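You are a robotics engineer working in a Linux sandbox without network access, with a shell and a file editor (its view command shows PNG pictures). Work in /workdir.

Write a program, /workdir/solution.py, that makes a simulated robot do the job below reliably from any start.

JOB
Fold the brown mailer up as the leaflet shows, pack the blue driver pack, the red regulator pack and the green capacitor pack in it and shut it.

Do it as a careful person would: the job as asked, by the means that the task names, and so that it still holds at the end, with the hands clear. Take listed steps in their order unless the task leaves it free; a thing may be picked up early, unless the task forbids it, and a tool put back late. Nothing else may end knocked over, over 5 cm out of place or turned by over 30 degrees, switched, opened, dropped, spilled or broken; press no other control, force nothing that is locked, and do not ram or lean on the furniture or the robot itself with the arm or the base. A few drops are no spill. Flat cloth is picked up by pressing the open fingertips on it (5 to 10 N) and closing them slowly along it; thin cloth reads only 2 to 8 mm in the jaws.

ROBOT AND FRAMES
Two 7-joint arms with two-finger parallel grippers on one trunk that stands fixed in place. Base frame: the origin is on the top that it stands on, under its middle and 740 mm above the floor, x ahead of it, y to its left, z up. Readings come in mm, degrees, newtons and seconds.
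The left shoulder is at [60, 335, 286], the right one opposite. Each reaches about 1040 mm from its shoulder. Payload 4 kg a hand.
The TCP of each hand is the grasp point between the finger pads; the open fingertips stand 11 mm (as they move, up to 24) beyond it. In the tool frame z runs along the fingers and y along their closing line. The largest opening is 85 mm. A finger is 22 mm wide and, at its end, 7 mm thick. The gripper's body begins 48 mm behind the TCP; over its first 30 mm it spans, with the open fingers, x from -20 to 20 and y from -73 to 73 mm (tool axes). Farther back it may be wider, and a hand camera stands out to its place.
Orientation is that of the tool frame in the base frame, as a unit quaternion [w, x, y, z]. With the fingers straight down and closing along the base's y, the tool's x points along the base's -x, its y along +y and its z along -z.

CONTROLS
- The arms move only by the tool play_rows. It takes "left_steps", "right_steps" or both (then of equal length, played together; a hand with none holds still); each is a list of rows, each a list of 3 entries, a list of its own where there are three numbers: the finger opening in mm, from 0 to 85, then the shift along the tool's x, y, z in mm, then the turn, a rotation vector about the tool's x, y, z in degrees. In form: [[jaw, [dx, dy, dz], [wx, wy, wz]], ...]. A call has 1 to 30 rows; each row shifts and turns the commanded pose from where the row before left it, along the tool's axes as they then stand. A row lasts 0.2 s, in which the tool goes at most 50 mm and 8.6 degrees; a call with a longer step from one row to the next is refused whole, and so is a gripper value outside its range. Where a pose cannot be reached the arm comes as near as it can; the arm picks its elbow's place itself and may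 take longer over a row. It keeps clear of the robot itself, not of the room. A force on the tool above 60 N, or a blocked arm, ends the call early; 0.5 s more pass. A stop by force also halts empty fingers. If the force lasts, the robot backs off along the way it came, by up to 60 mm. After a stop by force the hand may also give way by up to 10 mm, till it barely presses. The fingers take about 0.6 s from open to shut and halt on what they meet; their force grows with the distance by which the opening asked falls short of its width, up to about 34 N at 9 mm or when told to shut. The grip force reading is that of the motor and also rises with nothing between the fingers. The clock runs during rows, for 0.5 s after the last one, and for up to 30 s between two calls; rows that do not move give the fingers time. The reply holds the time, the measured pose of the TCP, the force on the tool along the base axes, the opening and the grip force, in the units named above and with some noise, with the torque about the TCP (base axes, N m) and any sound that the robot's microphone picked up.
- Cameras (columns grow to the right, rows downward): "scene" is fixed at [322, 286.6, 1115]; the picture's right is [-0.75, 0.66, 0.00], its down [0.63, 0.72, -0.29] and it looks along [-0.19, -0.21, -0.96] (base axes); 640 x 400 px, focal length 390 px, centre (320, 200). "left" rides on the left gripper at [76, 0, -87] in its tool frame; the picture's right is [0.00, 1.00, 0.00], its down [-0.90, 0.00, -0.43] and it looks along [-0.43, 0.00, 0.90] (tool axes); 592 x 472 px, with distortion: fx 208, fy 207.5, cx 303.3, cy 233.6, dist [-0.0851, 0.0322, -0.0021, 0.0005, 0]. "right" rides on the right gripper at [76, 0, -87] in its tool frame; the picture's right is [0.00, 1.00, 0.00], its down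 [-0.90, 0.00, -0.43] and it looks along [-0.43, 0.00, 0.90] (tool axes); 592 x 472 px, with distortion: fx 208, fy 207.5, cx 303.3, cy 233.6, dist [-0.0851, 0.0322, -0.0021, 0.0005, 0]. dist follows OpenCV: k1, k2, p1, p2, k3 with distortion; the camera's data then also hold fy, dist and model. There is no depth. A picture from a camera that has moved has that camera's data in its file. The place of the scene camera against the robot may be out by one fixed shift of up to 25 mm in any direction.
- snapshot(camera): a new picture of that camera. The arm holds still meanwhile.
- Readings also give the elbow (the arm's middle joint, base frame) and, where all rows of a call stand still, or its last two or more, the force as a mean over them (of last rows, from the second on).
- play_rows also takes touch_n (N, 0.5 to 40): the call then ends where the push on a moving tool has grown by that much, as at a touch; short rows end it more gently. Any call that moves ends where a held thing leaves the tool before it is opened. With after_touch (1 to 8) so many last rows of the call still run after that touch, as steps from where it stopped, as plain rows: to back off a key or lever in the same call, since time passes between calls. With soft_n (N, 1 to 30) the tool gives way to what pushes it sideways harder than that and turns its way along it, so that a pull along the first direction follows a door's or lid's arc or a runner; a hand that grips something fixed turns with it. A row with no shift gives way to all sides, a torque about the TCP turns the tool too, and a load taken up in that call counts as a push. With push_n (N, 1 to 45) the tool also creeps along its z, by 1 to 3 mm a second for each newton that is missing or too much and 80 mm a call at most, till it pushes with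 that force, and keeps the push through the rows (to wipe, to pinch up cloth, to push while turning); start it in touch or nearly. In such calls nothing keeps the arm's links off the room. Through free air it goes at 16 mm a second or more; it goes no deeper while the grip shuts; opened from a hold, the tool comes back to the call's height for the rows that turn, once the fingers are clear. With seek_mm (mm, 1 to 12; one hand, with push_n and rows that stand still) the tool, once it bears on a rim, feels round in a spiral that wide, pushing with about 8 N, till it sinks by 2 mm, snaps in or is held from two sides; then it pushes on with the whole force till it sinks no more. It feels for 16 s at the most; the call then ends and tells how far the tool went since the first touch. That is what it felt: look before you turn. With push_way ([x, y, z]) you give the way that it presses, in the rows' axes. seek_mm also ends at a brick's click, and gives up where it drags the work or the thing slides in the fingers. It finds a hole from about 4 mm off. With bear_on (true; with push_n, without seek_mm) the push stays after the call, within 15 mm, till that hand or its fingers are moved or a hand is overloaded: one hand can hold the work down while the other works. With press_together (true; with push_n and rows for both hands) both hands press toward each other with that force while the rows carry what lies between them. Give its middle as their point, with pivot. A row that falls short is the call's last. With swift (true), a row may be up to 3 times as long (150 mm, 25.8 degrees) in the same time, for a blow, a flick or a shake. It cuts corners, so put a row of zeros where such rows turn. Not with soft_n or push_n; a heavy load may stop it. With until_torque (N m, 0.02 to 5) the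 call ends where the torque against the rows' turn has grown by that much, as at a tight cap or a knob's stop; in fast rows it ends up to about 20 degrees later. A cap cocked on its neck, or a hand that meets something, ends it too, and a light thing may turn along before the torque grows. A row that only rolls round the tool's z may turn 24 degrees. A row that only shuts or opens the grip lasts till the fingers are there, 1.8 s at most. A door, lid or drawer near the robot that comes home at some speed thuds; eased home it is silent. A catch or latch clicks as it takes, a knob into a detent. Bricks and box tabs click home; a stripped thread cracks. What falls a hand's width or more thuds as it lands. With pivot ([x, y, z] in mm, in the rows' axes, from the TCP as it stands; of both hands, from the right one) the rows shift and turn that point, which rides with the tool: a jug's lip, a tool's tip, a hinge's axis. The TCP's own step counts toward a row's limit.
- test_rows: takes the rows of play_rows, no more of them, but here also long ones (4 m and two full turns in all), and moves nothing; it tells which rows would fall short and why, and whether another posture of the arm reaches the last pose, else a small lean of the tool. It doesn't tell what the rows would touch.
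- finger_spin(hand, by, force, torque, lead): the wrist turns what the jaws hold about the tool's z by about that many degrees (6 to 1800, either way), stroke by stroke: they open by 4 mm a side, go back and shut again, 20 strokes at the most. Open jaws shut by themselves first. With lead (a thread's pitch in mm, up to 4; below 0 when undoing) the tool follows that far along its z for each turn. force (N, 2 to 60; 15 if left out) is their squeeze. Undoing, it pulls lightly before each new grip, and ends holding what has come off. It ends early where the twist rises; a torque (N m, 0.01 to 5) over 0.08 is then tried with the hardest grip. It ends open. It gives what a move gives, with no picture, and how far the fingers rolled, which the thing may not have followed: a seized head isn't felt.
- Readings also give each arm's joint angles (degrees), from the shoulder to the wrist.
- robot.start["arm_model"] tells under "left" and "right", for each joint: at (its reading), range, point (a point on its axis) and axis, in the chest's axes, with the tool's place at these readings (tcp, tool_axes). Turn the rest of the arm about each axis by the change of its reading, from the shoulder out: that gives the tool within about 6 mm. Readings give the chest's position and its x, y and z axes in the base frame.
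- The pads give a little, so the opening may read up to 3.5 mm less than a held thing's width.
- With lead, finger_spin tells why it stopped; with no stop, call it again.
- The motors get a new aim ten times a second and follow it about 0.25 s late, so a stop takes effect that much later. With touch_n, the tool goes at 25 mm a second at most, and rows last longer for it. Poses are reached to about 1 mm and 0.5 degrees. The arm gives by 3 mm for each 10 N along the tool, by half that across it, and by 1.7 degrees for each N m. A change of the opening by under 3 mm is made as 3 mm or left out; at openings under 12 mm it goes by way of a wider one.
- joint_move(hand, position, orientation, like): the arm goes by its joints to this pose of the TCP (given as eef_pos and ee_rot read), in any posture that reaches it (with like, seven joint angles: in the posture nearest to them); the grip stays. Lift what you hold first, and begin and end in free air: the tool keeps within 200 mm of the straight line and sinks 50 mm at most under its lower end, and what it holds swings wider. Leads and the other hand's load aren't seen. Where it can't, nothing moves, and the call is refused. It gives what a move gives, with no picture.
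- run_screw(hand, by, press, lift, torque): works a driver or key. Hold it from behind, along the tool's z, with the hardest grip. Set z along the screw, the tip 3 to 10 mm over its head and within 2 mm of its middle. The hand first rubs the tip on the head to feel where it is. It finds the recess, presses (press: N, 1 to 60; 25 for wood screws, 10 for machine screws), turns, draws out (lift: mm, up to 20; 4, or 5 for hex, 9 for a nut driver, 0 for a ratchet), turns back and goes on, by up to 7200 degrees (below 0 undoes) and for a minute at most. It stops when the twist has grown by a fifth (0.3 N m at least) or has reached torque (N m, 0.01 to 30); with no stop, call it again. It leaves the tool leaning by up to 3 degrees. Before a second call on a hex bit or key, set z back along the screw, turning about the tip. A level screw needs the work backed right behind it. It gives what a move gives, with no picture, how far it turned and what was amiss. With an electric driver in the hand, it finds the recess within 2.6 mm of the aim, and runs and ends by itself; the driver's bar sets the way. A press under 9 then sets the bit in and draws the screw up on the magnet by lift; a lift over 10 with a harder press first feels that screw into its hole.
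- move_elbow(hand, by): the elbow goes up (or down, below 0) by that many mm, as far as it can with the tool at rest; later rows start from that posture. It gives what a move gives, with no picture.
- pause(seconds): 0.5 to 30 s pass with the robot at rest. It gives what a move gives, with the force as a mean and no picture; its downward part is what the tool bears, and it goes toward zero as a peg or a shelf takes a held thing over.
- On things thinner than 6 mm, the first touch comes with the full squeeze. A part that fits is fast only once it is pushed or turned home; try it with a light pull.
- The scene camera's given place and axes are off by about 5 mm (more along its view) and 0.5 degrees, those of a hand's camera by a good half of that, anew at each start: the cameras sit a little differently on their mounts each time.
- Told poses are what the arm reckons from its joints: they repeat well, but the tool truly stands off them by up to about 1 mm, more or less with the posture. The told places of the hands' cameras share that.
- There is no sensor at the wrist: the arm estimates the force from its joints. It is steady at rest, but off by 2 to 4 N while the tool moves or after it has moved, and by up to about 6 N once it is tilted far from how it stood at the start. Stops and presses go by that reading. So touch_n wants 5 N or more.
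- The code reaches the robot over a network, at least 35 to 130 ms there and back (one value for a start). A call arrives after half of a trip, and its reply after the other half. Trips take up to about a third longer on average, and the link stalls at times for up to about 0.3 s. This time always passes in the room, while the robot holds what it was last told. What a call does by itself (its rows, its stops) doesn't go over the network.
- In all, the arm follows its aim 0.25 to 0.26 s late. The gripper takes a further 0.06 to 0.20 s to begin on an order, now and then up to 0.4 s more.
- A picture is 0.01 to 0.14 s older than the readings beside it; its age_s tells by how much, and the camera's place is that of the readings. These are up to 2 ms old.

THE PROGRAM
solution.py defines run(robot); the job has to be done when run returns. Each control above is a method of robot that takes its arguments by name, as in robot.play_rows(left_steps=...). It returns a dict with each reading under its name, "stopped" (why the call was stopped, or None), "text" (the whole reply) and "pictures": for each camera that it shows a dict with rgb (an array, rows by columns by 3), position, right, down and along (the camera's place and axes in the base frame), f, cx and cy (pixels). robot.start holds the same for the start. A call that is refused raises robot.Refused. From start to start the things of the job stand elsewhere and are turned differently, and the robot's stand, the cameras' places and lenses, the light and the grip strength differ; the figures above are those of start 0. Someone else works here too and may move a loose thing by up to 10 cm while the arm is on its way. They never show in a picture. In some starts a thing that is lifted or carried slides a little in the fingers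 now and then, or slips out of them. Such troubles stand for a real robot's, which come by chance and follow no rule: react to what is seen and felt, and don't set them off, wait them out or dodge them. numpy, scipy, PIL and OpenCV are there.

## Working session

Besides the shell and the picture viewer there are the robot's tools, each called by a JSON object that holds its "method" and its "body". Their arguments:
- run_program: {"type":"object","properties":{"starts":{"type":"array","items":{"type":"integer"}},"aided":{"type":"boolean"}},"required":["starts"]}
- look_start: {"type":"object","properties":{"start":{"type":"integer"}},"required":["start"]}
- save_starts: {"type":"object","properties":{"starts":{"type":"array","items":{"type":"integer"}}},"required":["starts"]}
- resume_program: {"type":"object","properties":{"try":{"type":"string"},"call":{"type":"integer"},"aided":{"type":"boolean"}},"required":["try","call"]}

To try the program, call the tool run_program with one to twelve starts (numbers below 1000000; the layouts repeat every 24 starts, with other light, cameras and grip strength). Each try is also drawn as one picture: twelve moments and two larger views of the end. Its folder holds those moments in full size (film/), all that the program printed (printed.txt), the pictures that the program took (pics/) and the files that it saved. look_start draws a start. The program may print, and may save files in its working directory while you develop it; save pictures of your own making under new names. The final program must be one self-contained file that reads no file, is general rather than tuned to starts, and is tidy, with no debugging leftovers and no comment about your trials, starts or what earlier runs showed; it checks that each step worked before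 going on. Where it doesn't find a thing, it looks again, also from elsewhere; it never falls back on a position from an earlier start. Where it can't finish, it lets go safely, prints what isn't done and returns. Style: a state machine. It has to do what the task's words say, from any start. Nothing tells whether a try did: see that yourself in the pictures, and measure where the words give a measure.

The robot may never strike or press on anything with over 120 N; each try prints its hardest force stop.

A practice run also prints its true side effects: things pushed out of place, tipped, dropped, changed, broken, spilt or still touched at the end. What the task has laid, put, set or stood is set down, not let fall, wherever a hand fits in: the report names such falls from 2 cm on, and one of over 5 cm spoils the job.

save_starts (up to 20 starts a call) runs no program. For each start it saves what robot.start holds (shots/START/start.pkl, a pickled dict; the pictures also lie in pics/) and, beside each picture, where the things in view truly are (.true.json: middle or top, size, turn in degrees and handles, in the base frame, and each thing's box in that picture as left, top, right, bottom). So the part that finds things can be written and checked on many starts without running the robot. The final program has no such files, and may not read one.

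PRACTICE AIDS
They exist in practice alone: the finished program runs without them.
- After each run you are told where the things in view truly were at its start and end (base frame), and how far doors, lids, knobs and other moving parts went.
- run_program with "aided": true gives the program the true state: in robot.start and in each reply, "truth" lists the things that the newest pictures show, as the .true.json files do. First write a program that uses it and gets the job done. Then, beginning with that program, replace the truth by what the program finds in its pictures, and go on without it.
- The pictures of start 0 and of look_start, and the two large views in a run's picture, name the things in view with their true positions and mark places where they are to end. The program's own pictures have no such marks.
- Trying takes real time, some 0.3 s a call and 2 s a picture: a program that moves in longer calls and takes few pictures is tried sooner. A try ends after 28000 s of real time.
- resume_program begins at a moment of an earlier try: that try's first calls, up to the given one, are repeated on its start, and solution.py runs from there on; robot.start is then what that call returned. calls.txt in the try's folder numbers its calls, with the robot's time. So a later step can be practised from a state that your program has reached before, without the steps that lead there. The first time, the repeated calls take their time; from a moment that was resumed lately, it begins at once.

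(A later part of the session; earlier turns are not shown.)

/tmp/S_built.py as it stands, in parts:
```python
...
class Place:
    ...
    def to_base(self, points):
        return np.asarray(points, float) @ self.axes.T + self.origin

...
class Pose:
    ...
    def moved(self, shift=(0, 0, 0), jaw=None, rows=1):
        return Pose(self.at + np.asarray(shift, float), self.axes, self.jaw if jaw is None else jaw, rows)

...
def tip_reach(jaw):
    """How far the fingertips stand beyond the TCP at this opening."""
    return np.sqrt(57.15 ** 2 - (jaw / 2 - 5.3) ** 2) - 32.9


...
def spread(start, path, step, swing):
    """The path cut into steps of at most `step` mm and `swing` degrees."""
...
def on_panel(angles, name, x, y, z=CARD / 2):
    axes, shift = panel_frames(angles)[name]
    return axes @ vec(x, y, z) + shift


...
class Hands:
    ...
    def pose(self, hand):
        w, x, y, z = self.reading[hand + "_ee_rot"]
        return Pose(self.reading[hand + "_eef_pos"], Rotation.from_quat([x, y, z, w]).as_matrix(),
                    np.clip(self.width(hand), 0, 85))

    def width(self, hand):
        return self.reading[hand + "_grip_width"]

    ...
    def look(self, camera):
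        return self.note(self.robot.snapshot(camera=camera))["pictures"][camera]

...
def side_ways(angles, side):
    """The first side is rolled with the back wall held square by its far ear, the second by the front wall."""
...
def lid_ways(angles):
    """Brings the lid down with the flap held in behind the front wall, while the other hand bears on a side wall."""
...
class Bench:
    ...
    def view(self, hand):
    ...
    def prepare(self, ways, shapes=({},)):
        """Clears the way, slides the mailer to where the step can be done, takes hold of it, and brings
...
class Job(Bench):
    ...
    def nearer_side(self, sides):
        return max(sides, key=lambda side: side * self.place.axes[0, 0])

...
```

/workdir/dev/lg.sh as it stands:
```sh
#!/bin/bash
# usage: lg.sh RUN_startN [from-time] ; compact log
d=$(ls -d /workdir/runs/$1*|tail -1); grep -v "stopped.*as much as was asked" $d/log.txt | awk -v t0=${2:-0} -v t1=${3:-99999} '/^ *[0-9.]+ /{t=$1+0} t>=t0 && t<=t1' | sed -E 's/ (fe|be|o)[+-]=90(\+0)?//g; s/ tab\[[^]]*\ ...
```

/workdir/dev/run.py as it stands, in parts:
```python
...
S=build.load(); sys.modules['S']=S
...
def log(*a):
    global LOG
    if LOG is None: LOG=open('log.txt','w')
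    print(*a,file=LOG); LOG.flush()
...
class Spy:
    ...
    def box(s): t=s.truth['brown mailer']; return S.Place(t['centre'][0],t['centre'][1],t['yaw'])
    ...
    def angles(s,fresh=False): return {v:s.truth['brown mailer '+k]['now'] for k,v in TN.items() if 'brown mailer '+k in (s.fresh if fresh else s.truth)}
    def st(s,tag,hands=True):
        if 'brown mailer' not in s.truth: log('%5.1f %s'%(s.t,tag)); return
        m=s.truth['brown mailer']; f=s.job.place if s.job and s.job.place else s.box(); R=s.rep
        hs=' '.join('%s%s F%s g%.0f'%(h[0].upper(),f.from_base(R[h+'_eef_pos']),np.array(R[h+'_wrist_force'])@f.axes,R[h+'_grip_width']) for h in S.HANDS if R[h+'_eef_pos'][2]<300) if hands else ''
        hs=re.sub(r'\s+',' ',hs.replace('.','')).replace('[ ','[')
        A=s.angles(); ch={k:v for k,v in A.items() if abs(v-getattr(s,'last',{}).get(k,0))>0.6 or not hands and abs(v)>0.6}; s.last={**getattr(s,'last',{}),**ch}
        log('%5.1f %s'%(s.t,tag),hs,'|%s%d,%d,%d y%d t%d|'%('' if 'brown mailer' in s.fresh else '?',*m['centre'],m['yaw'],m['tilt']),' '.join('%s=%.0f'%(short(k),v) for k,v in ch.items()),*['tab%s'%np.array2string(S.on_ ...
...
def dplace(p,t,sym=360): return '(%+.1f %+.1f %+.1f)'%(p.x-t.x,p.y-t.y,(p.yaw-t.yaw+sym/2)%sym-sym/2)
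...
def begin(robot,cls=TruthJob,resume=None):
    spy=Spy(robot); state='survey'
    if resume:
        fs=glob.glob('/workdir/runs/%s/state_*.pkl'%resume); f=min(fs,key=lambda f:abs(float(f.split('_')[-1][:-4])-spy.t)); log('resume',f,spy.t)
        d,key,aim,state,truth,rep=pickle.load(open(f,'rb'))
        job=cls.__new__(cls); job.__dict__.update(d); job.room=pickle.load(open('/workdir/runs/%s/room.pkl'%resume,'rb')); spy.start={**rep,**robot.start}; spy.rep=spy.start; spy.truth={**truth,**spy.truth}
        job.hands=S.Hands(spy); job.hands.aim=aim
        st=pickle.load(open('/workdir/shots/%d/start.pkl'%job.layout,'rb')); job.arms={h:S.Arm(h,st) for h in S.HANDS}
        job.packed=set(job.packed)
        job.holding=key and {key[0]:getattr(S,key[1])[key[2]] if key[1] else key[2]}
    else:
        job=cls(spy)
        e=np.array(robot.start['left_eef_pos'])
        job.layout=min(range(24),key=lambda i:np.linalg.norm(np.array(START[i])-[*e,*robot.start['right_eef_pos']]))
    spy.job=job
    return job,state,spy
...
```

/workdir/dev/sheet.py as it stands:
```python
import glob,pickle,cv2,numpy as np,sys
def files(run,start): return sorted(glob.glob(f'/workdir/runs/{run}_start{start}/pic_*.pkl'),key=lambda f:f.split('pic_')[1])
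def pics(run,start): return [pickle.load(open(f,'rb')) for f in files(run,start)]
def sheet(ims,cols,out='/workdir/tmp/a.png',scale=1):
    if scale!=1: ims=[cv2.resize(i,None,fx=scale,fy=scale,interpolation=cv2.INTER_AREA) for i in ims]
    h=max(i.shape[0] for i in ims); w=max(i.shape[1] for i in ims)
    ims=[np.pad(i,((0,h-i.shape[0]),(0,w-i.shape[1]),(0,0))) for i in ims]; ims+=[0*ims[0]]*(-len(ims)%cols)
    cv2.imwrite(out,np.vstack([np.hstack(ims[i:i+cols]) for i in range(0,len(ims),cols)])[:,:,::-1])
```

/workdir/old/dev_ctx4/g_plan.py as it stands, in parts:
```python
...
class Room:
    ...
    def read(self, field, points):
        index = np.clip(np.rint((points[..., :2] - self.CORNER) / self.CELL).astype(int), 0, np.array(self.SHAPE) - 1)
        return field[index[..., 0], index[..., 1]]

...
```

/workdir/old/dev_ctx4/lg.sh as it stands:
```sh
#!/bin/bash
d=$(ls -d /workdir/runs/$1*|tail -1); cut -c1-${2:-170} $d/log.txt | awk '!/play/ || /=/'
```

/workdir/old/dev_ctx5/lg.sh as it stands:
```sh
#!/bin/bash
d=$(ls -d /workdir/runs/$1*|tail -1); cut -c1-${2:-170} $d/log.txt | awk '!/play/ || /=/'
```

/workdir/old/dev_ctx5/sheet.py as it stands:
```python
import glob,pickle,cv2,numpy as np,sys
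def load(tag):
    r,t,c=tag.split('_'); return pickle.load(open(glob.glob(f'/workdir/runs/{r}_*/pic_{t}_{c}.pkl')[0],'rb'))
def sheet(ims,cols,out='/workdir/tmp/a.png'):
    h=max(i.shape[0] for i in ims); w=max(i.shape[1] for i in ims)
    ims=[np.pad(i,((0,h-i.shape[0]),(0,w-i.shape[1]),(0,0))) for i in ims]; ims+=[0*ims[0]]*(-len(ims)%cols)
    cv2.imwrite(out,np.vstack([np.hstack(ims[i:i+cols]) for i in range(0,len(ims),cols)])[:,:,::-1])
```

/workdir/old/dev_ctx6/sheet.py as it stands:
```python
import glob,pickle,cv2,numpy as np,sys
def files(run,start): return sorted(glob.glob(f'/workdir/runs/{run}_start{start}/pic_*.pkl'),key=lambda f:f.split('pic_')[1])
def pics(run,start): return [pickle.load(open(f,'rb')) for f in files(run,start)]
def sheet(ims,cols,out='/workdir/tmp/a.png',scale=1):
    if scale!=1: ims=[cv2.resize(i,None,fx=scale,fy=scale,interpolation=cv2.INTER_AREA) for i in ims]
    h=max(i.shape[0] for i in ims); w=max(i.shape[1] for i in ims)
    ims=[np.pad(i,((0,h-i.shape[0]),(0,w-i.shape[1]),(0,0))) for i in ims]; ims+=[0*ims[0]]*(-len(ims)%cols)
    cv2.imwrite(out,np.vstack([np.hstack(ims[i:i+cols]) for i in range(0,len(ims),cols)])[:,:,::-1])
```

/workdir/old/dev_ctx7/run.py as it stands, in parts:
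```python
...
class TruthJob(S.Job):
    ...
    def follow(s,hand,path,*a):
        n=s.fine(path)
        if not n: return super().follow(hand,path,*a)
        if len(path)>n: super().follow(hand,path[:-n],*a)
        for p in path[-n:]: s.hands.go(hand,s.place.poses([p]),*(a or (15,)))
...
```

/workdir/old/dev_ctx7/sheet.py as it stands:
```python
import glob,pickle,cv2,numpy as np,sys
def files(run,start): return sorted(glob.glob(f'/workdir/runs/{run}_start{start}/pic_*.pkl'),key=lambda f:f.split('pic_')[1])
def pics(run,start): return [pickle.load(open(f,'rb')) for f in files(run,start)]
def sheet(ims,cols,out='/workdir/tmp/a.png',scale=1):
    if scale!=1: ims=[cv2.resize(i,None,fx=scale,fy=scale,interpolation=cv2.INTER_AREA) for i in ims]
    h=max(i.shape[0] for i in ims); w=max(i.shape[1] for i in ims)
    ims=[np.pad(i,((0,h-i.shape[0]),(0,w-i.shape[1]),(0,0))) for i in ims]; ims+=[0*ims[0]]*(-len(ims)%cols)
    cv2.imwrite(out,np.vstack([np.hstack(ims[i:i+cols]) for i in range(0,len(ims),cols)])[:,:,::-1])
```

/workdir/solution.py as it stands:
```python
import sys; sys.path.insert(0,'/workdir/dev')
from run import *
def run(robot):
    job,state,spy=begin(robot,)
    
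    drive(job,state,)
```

View /workdir/tmp/a.png

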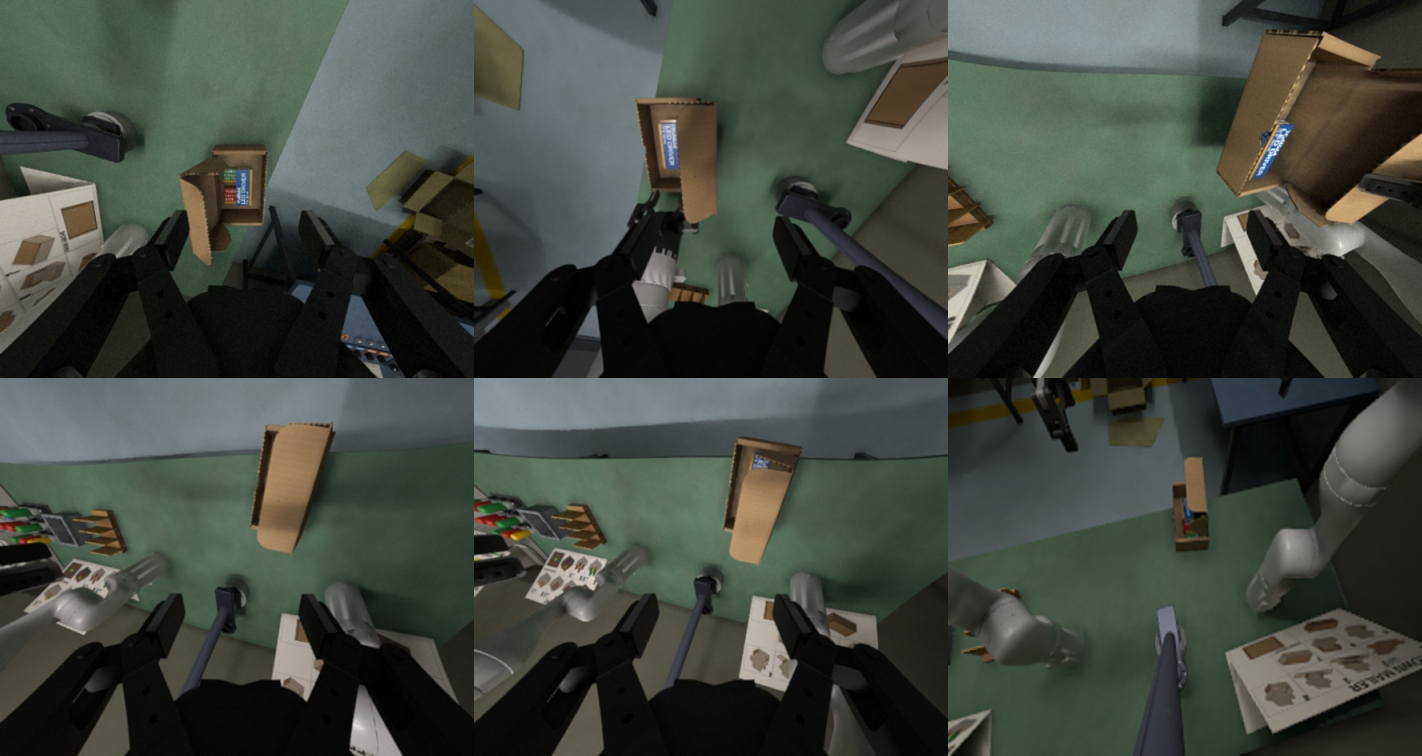

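```bash
cd /workdir; for s in 125 127 130; do echo == $s; W=175 dev/lg.sh 050_start$s | grep -v "confirm" | head -n 36; done
```

```text
== 125
  0.0 == survey  |340,-168,2 y80 t0| 
   survey (-0.8 +1.0 -0.0) red(-1.3 +1.8 -0.1) green(-1.9 -0.8 +0.6) blue(-2.8 +4.1 -2.3) far 790.0
 43.9 == make_room  |340,-168,2 y80 t0| 
   plan 0s: ('way 0 by right', [], [])
   inspect 2 views 3s (-0.8 +0.6 -0.5) sup0.96/597 F=90-1 fe-=-26+1 fe+=-26+2 blue(-4.5 +2.8 -3.0)
138.2 == front_wall  |339,-168,2 y80 t0| F=90 fe-=-26 fe+=-26
   plan 2s: ('way 1 by left', [(['right'], '(358.2, -167.4, 4.5)')], [])
   inspect 2 views 2s (-1.3 +0.3 +0.3) sup0.91/485 B=69+1 L=-15-1 blue(-4.3 +2.9 -2.9)
235.9 == back_wall  |357,-171,2 y3 t0| F=90 B=69 L=-15 T=1 fe-=-26 w-=1 fe+=-26
   plan 2s: ('way 0 by right', [(['left'], '(355.7, -170.7, -49.2)')], [])
   inspect 2 views 2s (-1.0 +0.7 +0.1) sup0.97/470 fe+=88-1 be+=85-1
300.9 == ears  |356,-172,2 y-49 t0| F=88 B=62 L=-15 T=1 fe-=-26 i-=1 fe+=88 be+=85
   plan 2s: ('way 1 by left', [(['right'], '(415.0, -171.3, -86.4)')], [])
!! Trouble with the ears: the mailer is not to be seen
445.0 == recover  |388,-181,49 y-113 t53| F=76 B=57 fe-=88 be-=85
!! Trouble with the ears: the mailer is not to be seen
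553.7 == recover  |388,-181,49 y-113 t53| 
!! Trouble with the ears: the mailer is not to be seen
662.0 == recover  |388,-181,49 y-113 t53| 
!! Trouble with the ears: the mailer is not to be seen
769.1 == recover  |388,-181,49 y-113 t53| 
!! Trouble with the ears: the mailer is not to be seen
870.9 == recover  |388,-181,49 y-113 t53| 
!! Trouble with the ears: the mailer is not to be seen
970.0 == recover  |388,-181,49 y-113 t53| 
!! Trouble with the ears: the mailer is not to be seen
too many troubles
1081.8 == end recover  |388,-181,49 y-113 t53| F=76 B=57 L=-16 T=1 fe-=88 be-=85 i-=1 fe+=88 be+=85 
== 127
  0.0 == survey  |212,-130,2 y59 t0| 
   survey (-0.3 -0.3 +0.1) red(-0.7 -0.3 +0.7) green(-0.7 +1.7 +1.1) blue(+0.5 +0.7 -0.8) far 740.0
 40.5 == make_room  |212,-130,2 y59 t0| 
   plan 0s: ('way 11 by right', [], [])
   inspect 2 views 4s (+0.1 +1.0 +0.4) sup0.96/456 F=90-0 fe-=-25+1 fe+=-25+0
117.7 == front_wall  |209,-129,2 y60 t0| F=90 fe-=-25 fe+=-25
   plan 1s: ('way 1 by left', [(['right'], '(329.1, -108.0, 0.4)')], [])
   inspect 2 views 2s (-1.1 -0.3 +0.2) sup0.92/468 B=70+1 L=-19-1
218.8 == back_wall  |330,-110,2 y0 t0| F=90 B=70 L=-19 T=1 fe-=-24 w-=1 fe+=-25
   plan 1s: ('way 0 by right', [(['left'], '(308.9, -110.3, -44.8)')], [])
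   inspect 2 views 2s (-0.6 +0.4 +0.1) sup0.98/436 fe+=89+0 be+=84-1
280.1 == ears  |309,-111,2 y-45 t0| F=88 B=62 L=-19 T=1 fe-=-24 i-=1 fe+=89 be+=84
   plan 2s: ('way 1 by right', [(['left'], '(308.4, -90.6, 112.6)')], [])
   inspect 2 views 2s (-0.6 +0.6 +0.4) sup0.98/488 L=-19-3 fe-=89+1 be-=86-1
352.6 == ears  |309,-90,2 y112 t0| F=89 B=60 L=-19 T=1 fe-=89 be-=86 i-=1 fe+=89 be+=84
   plan 0s: ('way 0 by right', [], [])
   inspect 4 views 10s (-0.7 -0.1 -0.1) sup0.98/796 F=88+1 B=71+2 fe-=88+1 be-=86-2 o-=51-1 t-=53-4 i-=59+6
417.6 == ears  |308,-91,2 y112 t0| F=88 B=71 L=-19 T=1 fe-=88 be-=86 o-=51 t-=53 i-=59 fe+=89 be+=84
   plan 0s: ('way 0 by right', [], [])
   inspect 4 views 23s (-0.2 +0.9 -0.2) sup0.97/824 F=72-0 B=86-13 L=-19-4 fe-=88+1 be-=86-3 o-=49-1 t-=52-3 i-=58+5 be+=67+3
485.6 == ears  |243,-141,2 y75 t0| F=72 B=86 L=-19 T=1 fe-=88 be-=86 o-=49 t-=52 i-=58 fe+=88 be+=67
   plan 2s: ('way 0 by right', [(['left'], '(302.8, -140.1, -45.2)')], [])
!! Trouble with the ears: the fingers did not get the card
518.5 == recover L[-55 -62 58] F[8 5 31] g87 |248,-143,2 y74 t0| F=76 B=76 L=-18 fe-=125 be-=126 o-=66 t-=37 i-=76
   stopped 526: stopped in row 8 (left hand): the held thing left the tool
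   inspect 2 views 0s (-0.6 +0.5 +0.3) sup1.00/444 
536.7 == ears  |249,-143,2 y74 t0| F=72 B=71 L=-18 T=1 fe-=89 be-=86 o-=51 t-=48 i-=60 fe+=88 be+=67
   plan 1s: ('way 0 by left', [(['right'], '(328.4, -142.5, 74.3)')], [])
   stopped 574: stopped in row 9 (right hand): the held thing left the tool
!! Trouble with the ears: the fingers did not get the card
575.2 == recover R[-54 -60 39] F[-1 -2 6] g39 |334,-169,4 y75 t2| F=91 B=61 be-=152 o-=80 t-=38 i-=85
   inspect 2 views 1s (+0.5 +0.8 -0.1) sup0.99/476 L=-18-3
583.9 == ears  |332,-172,2 y74 t0| F=90 B=57 L=-18 T=1 fe-=89 be-=87 o-=51 t-=48 i-=60 fe+=88 be+=67
   plan 0s: ('way 0 by left', [], [])
!! Trouble with the ears: the fingers did not get the card
596.3 == recover R[-54 -61 38] F[1 -1 3] g31 |335,-204,2 y74 t0| F=89 B=60 be-=150 o-=79 t-=51 i-=70
== 130
  0.0 == survey  |180,61,2 y97 t0| 
   survey (+0.0 -0.3 +0.3) red(-0.2 -1.0 +0.8) green(+0.5 -0.3 +0.4) blue(+0.4 +0.0 +1.0) far 690.0
 48.4 == make_room  |180,61,2 y97 t0| 
   pick 86 blue right tilt 45 skew 0 (+1.4 +1.0 -0.0) > (-0.5 +0.9 +0.2) w39.5
100.3 == make_room  |180,61,2 y97 t0| 
   plan 0s: ('way 5 by left', [], [])
   inspect 2 views 3s (+0.6 +0.3 +0.5) sup0.95/520 F=90-0 fe-=-27+1 fe+=-27+1
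172.0 == front_wall  |177,61,2 y96 t0| F=90 fe-=-27 fe+=-27
   plan 1s: ('way 1 by left', [(['right'], '(257.6, 21.3, -16.0)')], [])
   inspect 2 views 2s (-0.6 -0.4 -0.1) sup0.94/376 B=71+1 L=-20-1
271.5 == back_wall  |257,18,2 y-16 t0| F=90 B=71 L=-20 T=1 fe-=-26 w-=1 fe+=-27
   plan 1s: ('way 0 by left', [(['right'], '(256.4, 77.6, 21.4)')], [])
   inspect 2 views 2s (-0.3 -0.4 +0.1) sup0.95/408-1 be+=83-1
358.4 == ears  |256,75,2 y21 t0| F=88 B=63 L=-20 T=1 fe-=-26 i-=1 be+=83
   plan 1s: ('way 0 by right', [(['left'], '(275.7, -105.4, 111.1)')], [])
   inspect 2 views 2s (-0.7 -0.3 -0.0) sup0.96/474-1 be-=86+1
444.5 == ears  |277,-106,2 y111 t0| F=88 B=63 L=-20 T=1 be-=86 i-=1 be+=83
   plan 0s: ('way 0 by right', [], [])
   >>486 heard: click, click
   inspect 2 views 4s (-0.8 -0.8 -0.2) sup0.98/372 F=88-0 B=89+1 t-=89+1 i-=90-0
505.1 == ears  |274,-109,2 y110 t0| F=88 B=89 L=-20 T=1 t-=89 i-=90 be+=84
   plan 1s: ('way 0 by left', [(['right'], '(313.2, -109.8, 87.3)')], [])
   >>554 heard: click, click
   inspect 2 views 2s (+0.7 -0.4 +0.3) sup0.97/338 F=89+1 B=89-0 t+=92-2 i+=87+3
576.9 == ears  |315,-107,2 y87 t0| F=89 B=89 L=-20 T=1 t-=89 i-=90 t+=92 i+=87
   plan 0s: ('way 1 by left', [], [])
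   pick 593 red left tilt -33 skew 0 (+1.3 -0.9 -0.1) > (+0.9 -0.5 -0.1) w46.0
   inspect 2 views 1s (+0.7 -0.1 +0.1) sup0.98/336 i+=87+3 red(-45.1 +531.5 -77.1)
   packed red True [-31.  11.  14.] y90 t 0
618.0 == packs  |317,-112,2 y86 t0| F=89 B=89 L=-20 T=1 t-=89 i-=90 t+=92 i+=87
   plan 1s: ('way 0 by right', [], [])
   pick 633 green right tilt -33 skew 0 (+0.8 -1.0 -0.3) > (+0.8 -1.0 -0.3) w84.8
!! Trouble with packing: the green pack is not where it was
633.0 == recover R[-64 253 143] F[-0 -1 0] g85 |317,-112,2 y86 t0| 
   >>635 right hand out of reach, approached as far as the arm can: row 5 (row 5: the arm would meet the robot's body; short by 19.0 mm and 0.0 degrees)
!! Trouble with packing: the right arm fell short
```

```bash
cd /workdir; W=175 dev/lg.sh 050_start130 633 | head -n 12; ls runs/050_start125/pic_03* runs/050_start130/pic_063* | sed 's/.*pic_//' | tr '\n' ' '; ls runs/050_start125/film runs/050_start130/film| tr '\n' ' ';  awk '$2>300 && $2<400' runs/050_start125/calls.txt | tr '\n' ';'; dev/py - <<'E'
import sys,pickle,glob; sys.path.insert(0,'/workdir/dev')
from sheet import *
import cv2
ims=[p['pic']['rgb'] for p in pics('050','125') if 300<p['t']<392][:5]+[p['pic']['rgb'] for p in pics('050','130') if 630<p['t']<640][:1]
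sheet(ims,3,scale=0.8)
E
```

```text
633.0 == recover R[-64 253 143] F[-0 -1 0] g85 |317,-112,2 y86 t0| 
   >>635 right hand out of reach, approached as far as the arm can: row 5 (row 5: the arm would meet the robot's body; short by 19.0 mm and 0.0 degrees)
!! Trouble with packing: the right arm fell short
634.9 == recover R[-59 261 159] F[0 -2 -1] g85 |317,-112,2 y86 t0| 
   >>636 right hand out of reach, approached as far as the arm can: row 5 (row 5: the arm would meet the robot's body; short by 38.0 mm and 0.0 degrees)
!! Trouble with packing: the right arm fell short
636.5 == recover R[-59 261 159] F[0 -2 -1] g85 |317,-112,2 y86 t0| 
   >>638 right hand out of reach, approached as far as the arm can: row 5 (row 5: the arm would meet the robot's body; short by 38.0 mm and 0.0 degrees)
!! Trouble with packing: the right arm fell short
638.1 == recover R[-59 261 159] F[0 -2 -1] g85 |317,-112,2 y86 t0| 
   >>640 right hand out of reach, approached as far as the arm can: row 5 (row 5: the arm would meet the robot's body; short by 38.0 mm and 0.0 degrees)
!! Trouble with packing: the right arm fell short
0300.9_right.pkl 0309.1_right.pkl 0322.7_left.pkl 0373.6_left.pkl 0375.4_right.pkl 0385.7_left.pkl 0385.7_right.pkl 0633.0_right.pkl runs/050_start125/film: 00_0s.png 01_26s.png 02_87s.png 03_116s.png 04_167s.png 05_214s.png 06_301s.png 07_375s.png 08_588s.png 09_734s.png 10_1008s.png 11_1082s.png  runs/050_start130/film: 00_0s.png 01_30s.png 02_78s.png 03_110s.png 04_150s.png 05_178s.png 06_233s.png 07_282s.png 08_365s.png 09_461s.png 10_545s.png 11_643s.png 111 300.9 s play_rows;112 301.0 s snapshot;113 309.1 s joint_move;114 309.2 s test_rows;115 309.3 s snapshot;116 311.2 s play_rows;117 315.1 s play_rows;118 317.9 s play_rows;119 322.7 s joint_move;120 322.9 s test_rows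;121 323.0 s snapshot;122 325.4 s play_rows;123 332.1 s play_rows;124 336.8 s play_rows;125 339.0 s play_rows;126 345.6 s play_rows;127 350.1 s play_rows;128 351.8 s play_rows;129 355.3 s play_rows;130 361.8 s joint_move;131 371.8 s joint_move;132 373.6 s play_rows;133 373.8 s snapshot;134 375.4 s play_rows;135 375.6 s snapshot;136 383.6 s joint_move;137 385.7 s joint_move;138 385.8 s snapshot;139 386.0 s snapshot;
```

View /workdir/tmp/a.png

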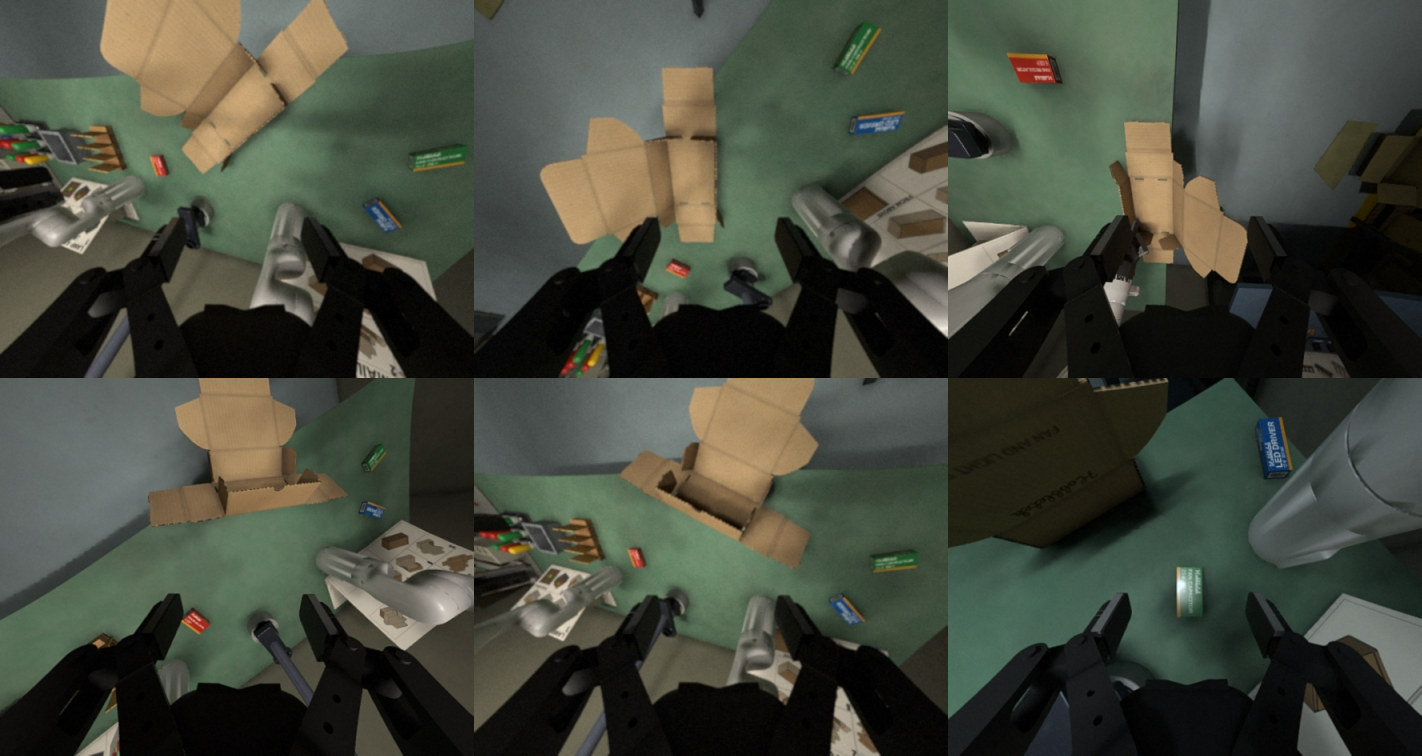

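```bash
cd /workdir; cp -r dev old/dev_ctx8
python3 - <<'E'
import re
s=open('dev/run.py').read()
s=s.replace("""        fs=glob.glob('/workdir/runs/%s/state_*.pkl'%resume); f=min(fs,key=lambda f:abs(float(f.split('_')[-1][:-4])-spy.t)); log('resume',f,spy.t)
""","""        fs=glob.glob('/workdir/runs/%s/state_*.pkl'%resume); f=min(fs,key=lambda f:abs(float(f.split('_')[-1][:-4])-spy.t)); log('resume',f,spy.t); resume=f.split('/')[-2]
""")
open('dev/run.py','w').write(s)
E
grep -n "^3[0-9][0-9] 92[0-9]" runs/050_start123/calls.txt | tr '\n' ';'; grep " 35[0-9]\.[0-9] s" runs/050_start127/calls.txt | tr '\n' ';'; ls runs/050_start123/state_09* runs/050_start127/state_03* runs/050_start126/state_08*
cat > tmp/exp.py <<'E'
import sys; sys.path.insert(0,'/workdir/dev')
from run import *
def stepwise(job,spy,worker,stage,tag,look=()):
    for i,p in enumerate(stage):
        job.follow(worker,[p]); spy.st('%s%d'%(tag,i))
        if i in look:
            spy.tag=tag+str(i); job.hands.look(worker); job.hands.look(S.OTHER[worker])
def run(robot):
    job,state,spy=begin(robot,resume='050_start12[367]')
    if spy.t>700:
        way,worker=job.prepare(S.lid_ways(job.angles)); spy.st('held',True)
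        push,tuck,shut=way.stages
        job.follow(worker,push); spy.st('push')
        stepwise(job,spy,worker,tuck,'tuck',(2,4,6))
        stepwise(job,spy,worker,shut[:2],'shut',(1,))
    else:
        side=job.nearer_side([1,-1])
        shapes = [{("outer", side): a} for a in (10, 40, 70)] + [{"back": 90}]
        way,worker=job.prepare(S.side_ways(job.angles,side),shapes); spy.st('held',True)
        (under,*rolling),(grip,tipping),holder=way.stages,way.holds,S.OTHER[worker]
        job.follow(holder,tipping,5,2); spy.st('tip')
        job.follow(worker,under,20); spy.st('under')
        job.follow(holder,[grip[-1].moved((0,0,-1))],5,2); spy.st('down')
        stepwise(job,spy,worker,rolling[0],'roll',(7,9,11))
E
cp tmp/exp.py solution.py; python3 -c "import solution"
```

```text
340:340 923.2 s joint_move;341:341 924.8 s play_rows;342:342 925.0 s snapshot;343:343 927.0 s play_rows;344:344 927.3 s snapshot;133 350.6 s play_rows;134 350.7 s snapshot;135 352.6 s play_rows;136 352.7 s snapshot;137 357.9 s joint_move;138 357.9 s test_rows;139 358.0 s snapshot;140 359.6 s play_rows;runs/050_start123/state_0927.0.pkl
runs/050_start126/state_0826.2.pkl
runs/050_start127/state_0352.6.pkl
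```

{"method": "resume_program", "body": {"try": "050_start126", "call": 322, "aided": true}}

```text
start 126: the program ran to its end; ended at 867 s after 27 calls; force stops 0; side effects: spares box lid is still touched; spares box flap is still touched; spares box right side is still touched; spares box right roll is still touched; picture: runs/051_start126/film.png
truly, at the start (base frame, mm): brown mailer middle [214.0, -44.0, 2.0], turned 60.0 degrees; blue driver pack middle [262.0, -316.0, 11.0], turned -36.0 degrees; brown mailer inside top [210.0, -42.0, 3.0], turned 60.0 degrees; red regulator pack middle [159.0, 314.0, 11.0], turned 70.0 degrees; green capacitor pack middle [211.0, -464.0, 11.0], turned 47.0 degrees; brown mailer right front ear middle [354.0, 14.0, 2.0], turned to -0.0 degrees (shut 90.0, open 0.0); brown mailer front wall middle [293.0, -91.0, 2.0], turned to 0.0 degrees (shut 90.0, open 0.0); brown mailer right inner wall middle [318.0, 133.0, 2.0], turned to 0.0 degrees (shut 90.0, open 0.0); brown mailer right wall top middle [299.0, 101.0, 2.0], turned to 0.0 degrees (shut 90.0, open 0.0); brown mailer right outer wall middle [281.0, 70.0, 2.0], turned to -0.0 degrees (shut 90.0, open 0.0)
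truly, at the end (base frame, mm): brown mailer middle [334.0, -26.0, 2.0], turned 109.0 degrees; brown mailer tuck flap middle [392.0, -6.0, 118.0], turned to 49.4 degrees (shut 90.0, open 0.0); brown mailer right wall top middle [303.0, 63.0, 68.0], turned to 91.7 degrees (shut 90.0, open 0.0); brown mailer right lid wing middle [303.0, 55.0, 77.0], turned to 90.8 degrees (shut 90.0, open 0.0); brown mailer right outer wall middle [302.0, 67.0, 35.0], turned to 90.4 degrees (shut 90.0, open 0.0); brown mailer lid middle [319.0, -31.0, 98.0], turned to 64.0 degrees (shut 90.0, open 0.0); brown mailer right back ear middle [269.0, 52.0, 36.0], turned to 90.1 degrees (shut 90.0, open 0.0); brown mailer front wall middle [390.0, -7.0, 35.0], turned to 89.5 degrees (shut 90.0, open 0.0); brown mailer left lid wing middle [359.0, -110.0, 77.0], turned to 89.2 degrees (shut 90.0, open 0.0); brown mailer left wall top middle [365.0, -116.0, 69.0], turned to 89.2 degrees (shut 90.0, open 0.0); brown mailer left front ear middle [396.0, -105.0, 34.0], turned to 89.5 degrees (shut 90.0, open 0.0); brown mailer left inner wall middle [363.0, -113.0, 36.0], turned to 90.2 degrees (shut 90.0, open 0.0); brown mailer left outer wall middle [366.0, -119.0, 35.0], turned to 89.6 degrees (shut 90.0, open 0.0); brown mailer back wall middle [275.0, -46.0, 35.0], turned to 84.7 degrees (shut 90.0, open 0.0)
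truly, parts that move: brown mailer right front ear turns from 90 (shut) to 0 (open) degrees: -0 at the start, -49.6 to 155.4 on the way, 90 at the end; brown mailer front wall turns from 90 (shut) to 0 (open) degrees: 0 at the start, 0 to 152.5 on the way, 89.5 at the end; brown mailer right inner wall turns from 90 (shut) to 0 (open) degrees: 0 at the start, 0 to 99.4 on the way, 87.6 at the end; brown mailer right wall top turns from 90 (shut) to 0 (open) degrees: 0 at the start, 0 to 99.5 on the way, 91.7 at the end; brown mailer right outer wall turns from 90 (shut) to 0 (open) degrees: -0 at the start, -0.2 to 90.4 on the way, 90.4 at the end; brown mailer right lid wing turns from 90 (shut) to 0 (open) degrees: 0 at the start, 0 to 154.4 on the way, 90.8 at the end; brown mailer right back ear turns from 90 (shut) to 0 (open) degrees: 0 at the start, 0 to 146.2 on the way, 90.1 at the end; brown mailer lid turns from 90 (shut) to 0 (open) degrees: -0 at the start, -37.2 to 64 on the way, 64 at the end
```

```bash
cd /workdir; ls -d runs/05*| tail -n 3; W=200 dev/lg.sh 051
```

```text
runs/050_start136
runs/050_start142
runs/051_start126
resume /workdir/runs/050_start126/state_0826.2.pkl 826.3
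   plan 0s: ('way 0 by right', [], [])
846.9 held L[106 -9 84] F[2 2 25] g70 |334,-26,2 y109 t0| F=89 B=90 L=-18 T=66 t-=89 i-=90 w-=89 t+=92 i+=88 w+=91
852.3 push L[106 -9 84] F[5 -0 23] g69 R[0 -9 170] F[-4 7 22] g87 |334,-26,2 y109 t0| B=91 L=23 T=46
853.5 tuck0 L[106 -8 84] F[5 3 23] g69 R[0 -5 170] F[-8 0 27] g86 |334,-26,2 y109 t0| L=21 T=51
855.2 tuck1 L[107 -9 83] F[4 1 23] g70 R[0 -15 160] F[-1 1 22] g82 |334,-26,2 y109 t0| L=26 T=61
856.5 tuck2 L[107 -9 83] F[4 1 23] g70 R[1 -21 150] F[-1 2 19] g78 |334,-26,2 y109 t0| L=30 T=72
858.4 tuck3 L[107 -9 83] F[4 1 23] g70 R[0 -27 142] F[-1 2 20] g76 |334,-26,2 y109 t0| L=35 T=77
860.2 tuck4 L[107 -9 83] F[4 1 23] g70 R[0 -31 134] F[0 0 17] g75 |334,-26,2 y109 t0| L=39 T=80
861.7 tuck5 L[106 -9 83] F[4 1 23] g70 R[0 -38 125] F[2 -3 17] g74 |334,-26,2 y109 t0| L=45
862.9 tuck6 L[106 -9 83] F[4 1 23] g70 R[0 -42 114] F[0 -4 16] g74 |334,-26,2 y109 t0| L=51
864.8 shut0 L[106 -9 83] F[4 1 23] g70 R[0 -44 114] F[0 -3 16] g81 |334,-26,2 y109 t0| L=57 T=66
866.6 shut1 L[106 -9 83] F[4 1 23] g70 R[0 -46 112] F[1 -5 18] g87 |334,-26,2 y109 t0| L=64 T=49
```

```bash
cd /workdir; dev/py - <<'E'
import sys,pickle,glob; sys.path.insert(0,'/workdir/dev')
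from sheet import *
P=pics('051','126'); print([(p['t'],p['camera'],p['tag']) for p in P])
sheet([p['pic']['rgb'] for p in P if p['tag'] in('tuck2','tuck6')],2)
E
ls runs/051_start126/pics | head -30 | tr '\n' ' '
```

```text
[(835.7, 'left', 'see'), (846.9, 'right', 'see'), (856.5, 'left', 'tuck2'), (856.5, 'right', 'tuck2'), (860.2, 'left', 'tuck4'), (860.2, 'right', 'tuck4'), (862.9, 'left', 'tuck6'), (862.9, 'right', 'tuck6'), (866.6, 'left', 'shut1'), (866.6, 'right', 'shut1')]
367_right.json 367_right.png 371_left.json 371_left.png 376_right.json 376_right.png 382_right.json 382_right.png 383_left.json 383_left.png 386_right.json 386_right.png 387_left.json 387_left.png 390_right.json 390_right.png 391_left.json 391_left.png 394_right.json 394_right.png 395_left.json 395_left.png 
```

View /workdir/tmp/a.png

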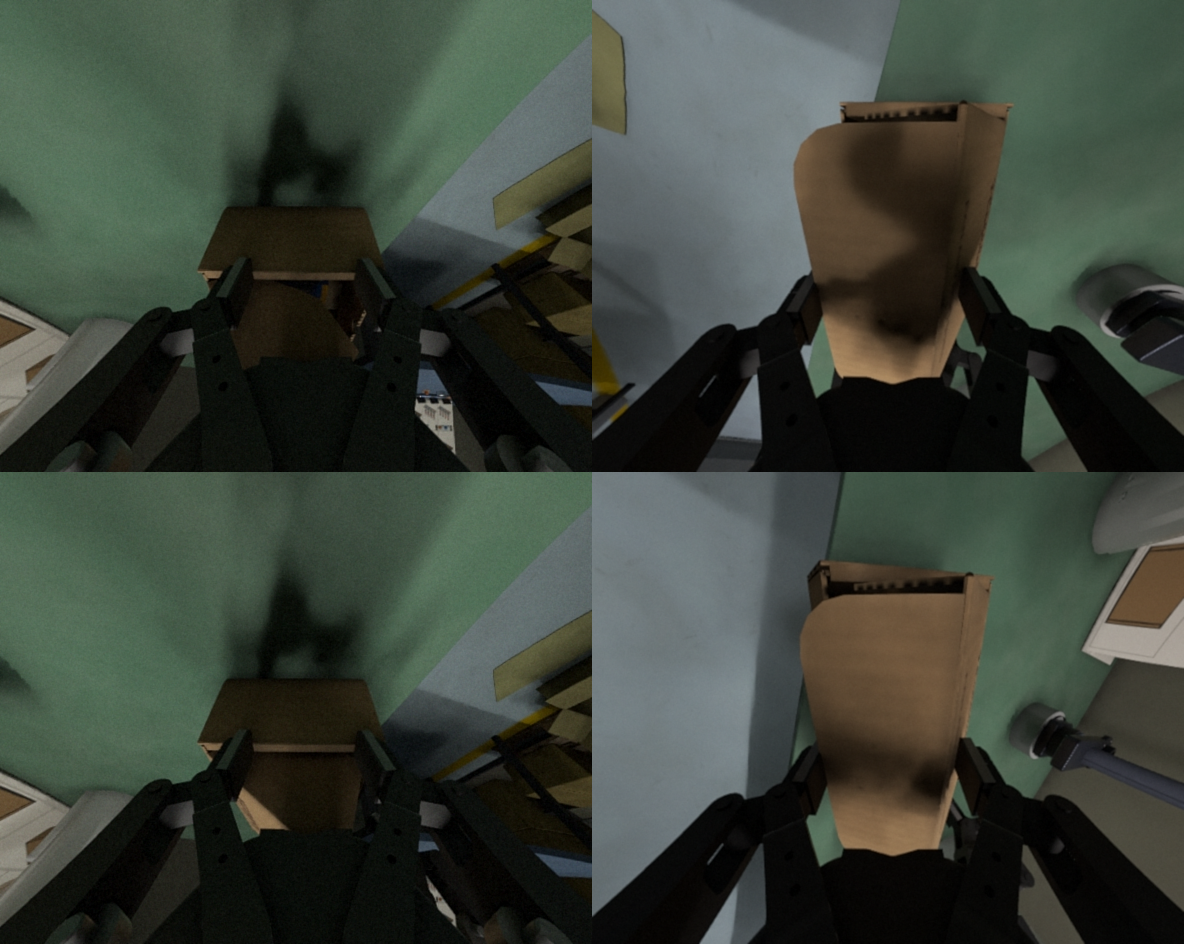

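```bash
cd /workdir; cat > tmp/exp.py <<'E'
import sys; sys.path.insert(0,'/workdir/dev')
from run import *
def tipin(job,spy,worker):
    A=spy.angles(); p=job.hands.pose(worker); q=(spy.box().to_base(S.on_panel(A,'flap',0,303,0))-p.at)@p.axes
    w=job.hands.width(worker); return ' gap%.0f depth%.0f'%(w/2-abs(q[1]),S.tip_reach(w)-q[2])
def stepwise(job,spy,worker,stage,tag,look=()):
    for i,p in enumerate(stage):
        job.follow(worker,[p]); spy.st('%s%d'%(tag,i)+tipin(job,spy,worker))
        if i in look:
            spy.tag=tag+str(i); job.hands.look(worker); job.hands.look(S.OTHER[worker])
def run(robot):
    job,state,spy=begin(robot,resume='050_start12[367]')
    way,worker=job.prepare(S.lid_ways(job.angles)); spy.st('held',True)
    log({k:round(v) for k,v in job.angles.items() if k in('lid','flap','back')},dplace(job.place,spy.box()))
    push,tuck,shut=way.stages
    job.follow(worker,push[:1])
    stepwise(job,spy,worker,S.spread(push[0],push[1:],16,8),'push')
E
cp tmp/exp.py solution.py; python3 -c "import solution"
```

```text
(no output)
```

{"method": "resume_program", "body": {"try": "050_start126", "call": 322, "aided": true}}

```text
start 126: the program ran to its end; ended at 860 s after 21 calls; force stops 0; side effects: spares box lid is still touched; spares box flap is still touched; spares box right side is still touched; spares box right roll is still touched; picture: runs/052_start126/film.png
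truly, at the start (base frame, mm): brown mailer middle [214.0, -44.0, 2.0], turned 60.0 degrees; blue driver pack middle [262.0, -316.0, 11.0], turned -36.0 degrees; brown mailer inside top [210.0, -42.0, 3.0], turned 60.0 degrees; red regulator pack middle [159.0, 314.0, 11.0], turned 70.0 degrees; green capacitor pack middle [211.0, -464.0, 11.0], turned 47.0 degrees; brown mailer right front ear middle [354.0, 14.0, 2.0], turned to -0.0 degrees (shut 90.0, open 0.0); brown mailer front wall middle [293.0, -91.0, 2.0], turned to 0.0 degrees (shut 90.0, open 0.0); brown mailer right inner wall middle [318.0, 133.0, 2.0], turned to 0.0 degrees (shut 90.0, open 0.0); brown mailer right wall top middle [299.0, 101.0, 2.0], turned to 0.0 degrees (shut 90.0, open 0.0); brown mailer right outer wall middle [281.0, 70.0, 2.0], turned to -0.0 degrees (shut 90.0, open 0.0)
truly, at the end (base frame, mm): brown mailer middle [334.0, -26.0, 2.0], turned 109.0 degrees; blue driver pack middle [344.0, -24.0, 36.0], turned 108.0 degrees; brown mailer inside top [330.0, -27.0, 3.0], turned 109.0 degrees; red regulator pack middle [340.0, -61.0, 14.0], turned 19.0 degrees; green capacitor pack middle [317.0, -5.0, 14.0], turned 19.0 degrees; brown mailer tuck flap middle [350.0, -20.0, 183.0], turned to 46.3 degrees (shut 90.0, open 0.0); brown mailer right wall top middle [303.0, 63.0, 68.0], turned to 91.7 degrees (shut 90.0, open 0.0); brown mailer right lid wing middle [295.0, 52.0, 111.0], turned to 90.8 degrees (shut 90.0, open 0.0); brown mailer right outer wall middle [302.0, 67.0, 35.0], turned to 90.4 degrees (shut 90.0, open 0.0); brown mailer right inner wall middle [304.0, 60.0, 35.0], turned to 87.7 degrees (shut 90.0, open 0.0); brown mailer lid middle [301.0, -37.0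, 121.0], turned to 22.8 degrees (shut 90.0, open 0.0); brown mailer left lid wing middle [352.0, -112.0, 111.0], turned to 89.2 degrees (shut 90.0, open 0.0); brown mailer front wall middle [390.0, -7.0, 35.0], turned to 89.5 degrees (shut 90.0, open 0.0); brown mailer back wall middle [279.0, -45.0, 35.0], turned to 91.2 degrees (shut 90.0, open 0.0); brown mailer left wall top middle [365.0, -116.0, 69.0], turned to 89.3 degrees (shut 90.0, open 0.0); brown mailer left inner wall middle [364.0, -112.0, 36.0], turned to 90.1 degrees (shut 90.0, open 0.0)
truly, parts that move: brown mailer right front ear turns from 90 (shut) to 0 (open) degrees: -0 at the start, -0 to -0 on the way, -0 at the end; brown mailer front wall turns from 90 (shut) to 0 (open) degrees: 0 at the start, 0 to 89.5 on the way, 89.5 at the end; brown mailer right inner wall turns from 90 (shut) to 0 (open) degrees: 0 at the start, 0 to 87.7 on the way, 87.7 at the end; brown mailer right wall top turns from 90 (shut) to 0 (open) degrees: 0 at the start, 0 to 91.7 on the way, 91.7 at the end; brown mailer right outer wall turns from 90 (shut) to 0 (open) degrees: -0 at the start, -0 to 90.4 on the way, 90.4 at the end; brown mailer tuck flap turns from 90 (shut) to 0 (open) degrees: 65.8 at the start, 46.3 to 65.8 on the way, 46.3 at the end; brown mailer left lid wing turns from 90 (shut) to 0 (open) degrees: 89.2 at the start, 89.2 to 89.2 on the way, 89.2 at the end; brown mailer right lid wing turns from 90 (shut) to 0 (open) degrees: 90.8 at the start, 90.8 to 90.8 on the way, 90.8 at the end
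```

```bash
cd /workdir; W=200 dev/lg.sh 052 | sed 's/L\[10[^R]*R/R/'
```

```text
resume /workdir/runs/050_start126/state_0826.2.pkl 826.3
   plan 0s: ('way 0 by right', [], [])
846.9 held L[106 -8 84] F[3 2 25] g70 |334,-26,2 y109 t0| F=89 B=90 L=-18 T=66 t-=89 i-=90 w-=89 t+=92 i+=88 w+=91
{'back': 91, 'lid': -19, 'flap': 66} (+1.6 -1.5 -0.2)
850.7 push0 gap8 depth-6 R[-1 88 220] F[1 2 -1] g85 |334,-26,2 y109 t0| 
851.7 push1 gap9 depth9 R[-1 81 206] F[-2 2 -1] g85 |334,-26,2 y109 t0| 
852.7 push2 gap9 depth24 R[-1 74 193] F[-1 3 -0] g85 |334,-26,2 y109 t0| 
853.5 push3 gap9 depth39 R[-0 67 180] F[-2 3 1] g85 |334,-26,2 y109 t0| 
854.5 push4 gap19 depth41 R[-0 53 182] F[-1 2 -0] g85 |334,-26,2 y109 t0| L=-17
855.4 push5 gap14 depth31 R[-0 39 185] F[-2 4 0] g85 |334,-26,2 y109 t0| L=-8
856.2 push6 gap11 depth19 R[-0 25 187] F[-1 4 -1] g85 |334,-26,2 y109 t0| B=91 L=-0
857.0 push7 gap7 depth13 R[0 15 183] F[-4 3 -1] g85 |334,-26,2 y109 t0| L=6
857.8 push8 gap4 depth9 R[-0 5 179] F[-2 4 3] g85 |334,-26,2 y109 t0| L=14 T=62
858.7 push9 gap-2 depth18 R[0 -2 173] F[-1 7 9] g86 |334,-26,2 y109 t0| L=19 T=49
859.5 push10 gap-2 depth17 R[0 -8 170] F[-5 7 19] g87 |334,-26,2 y109 t0| L=23 T=46
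```

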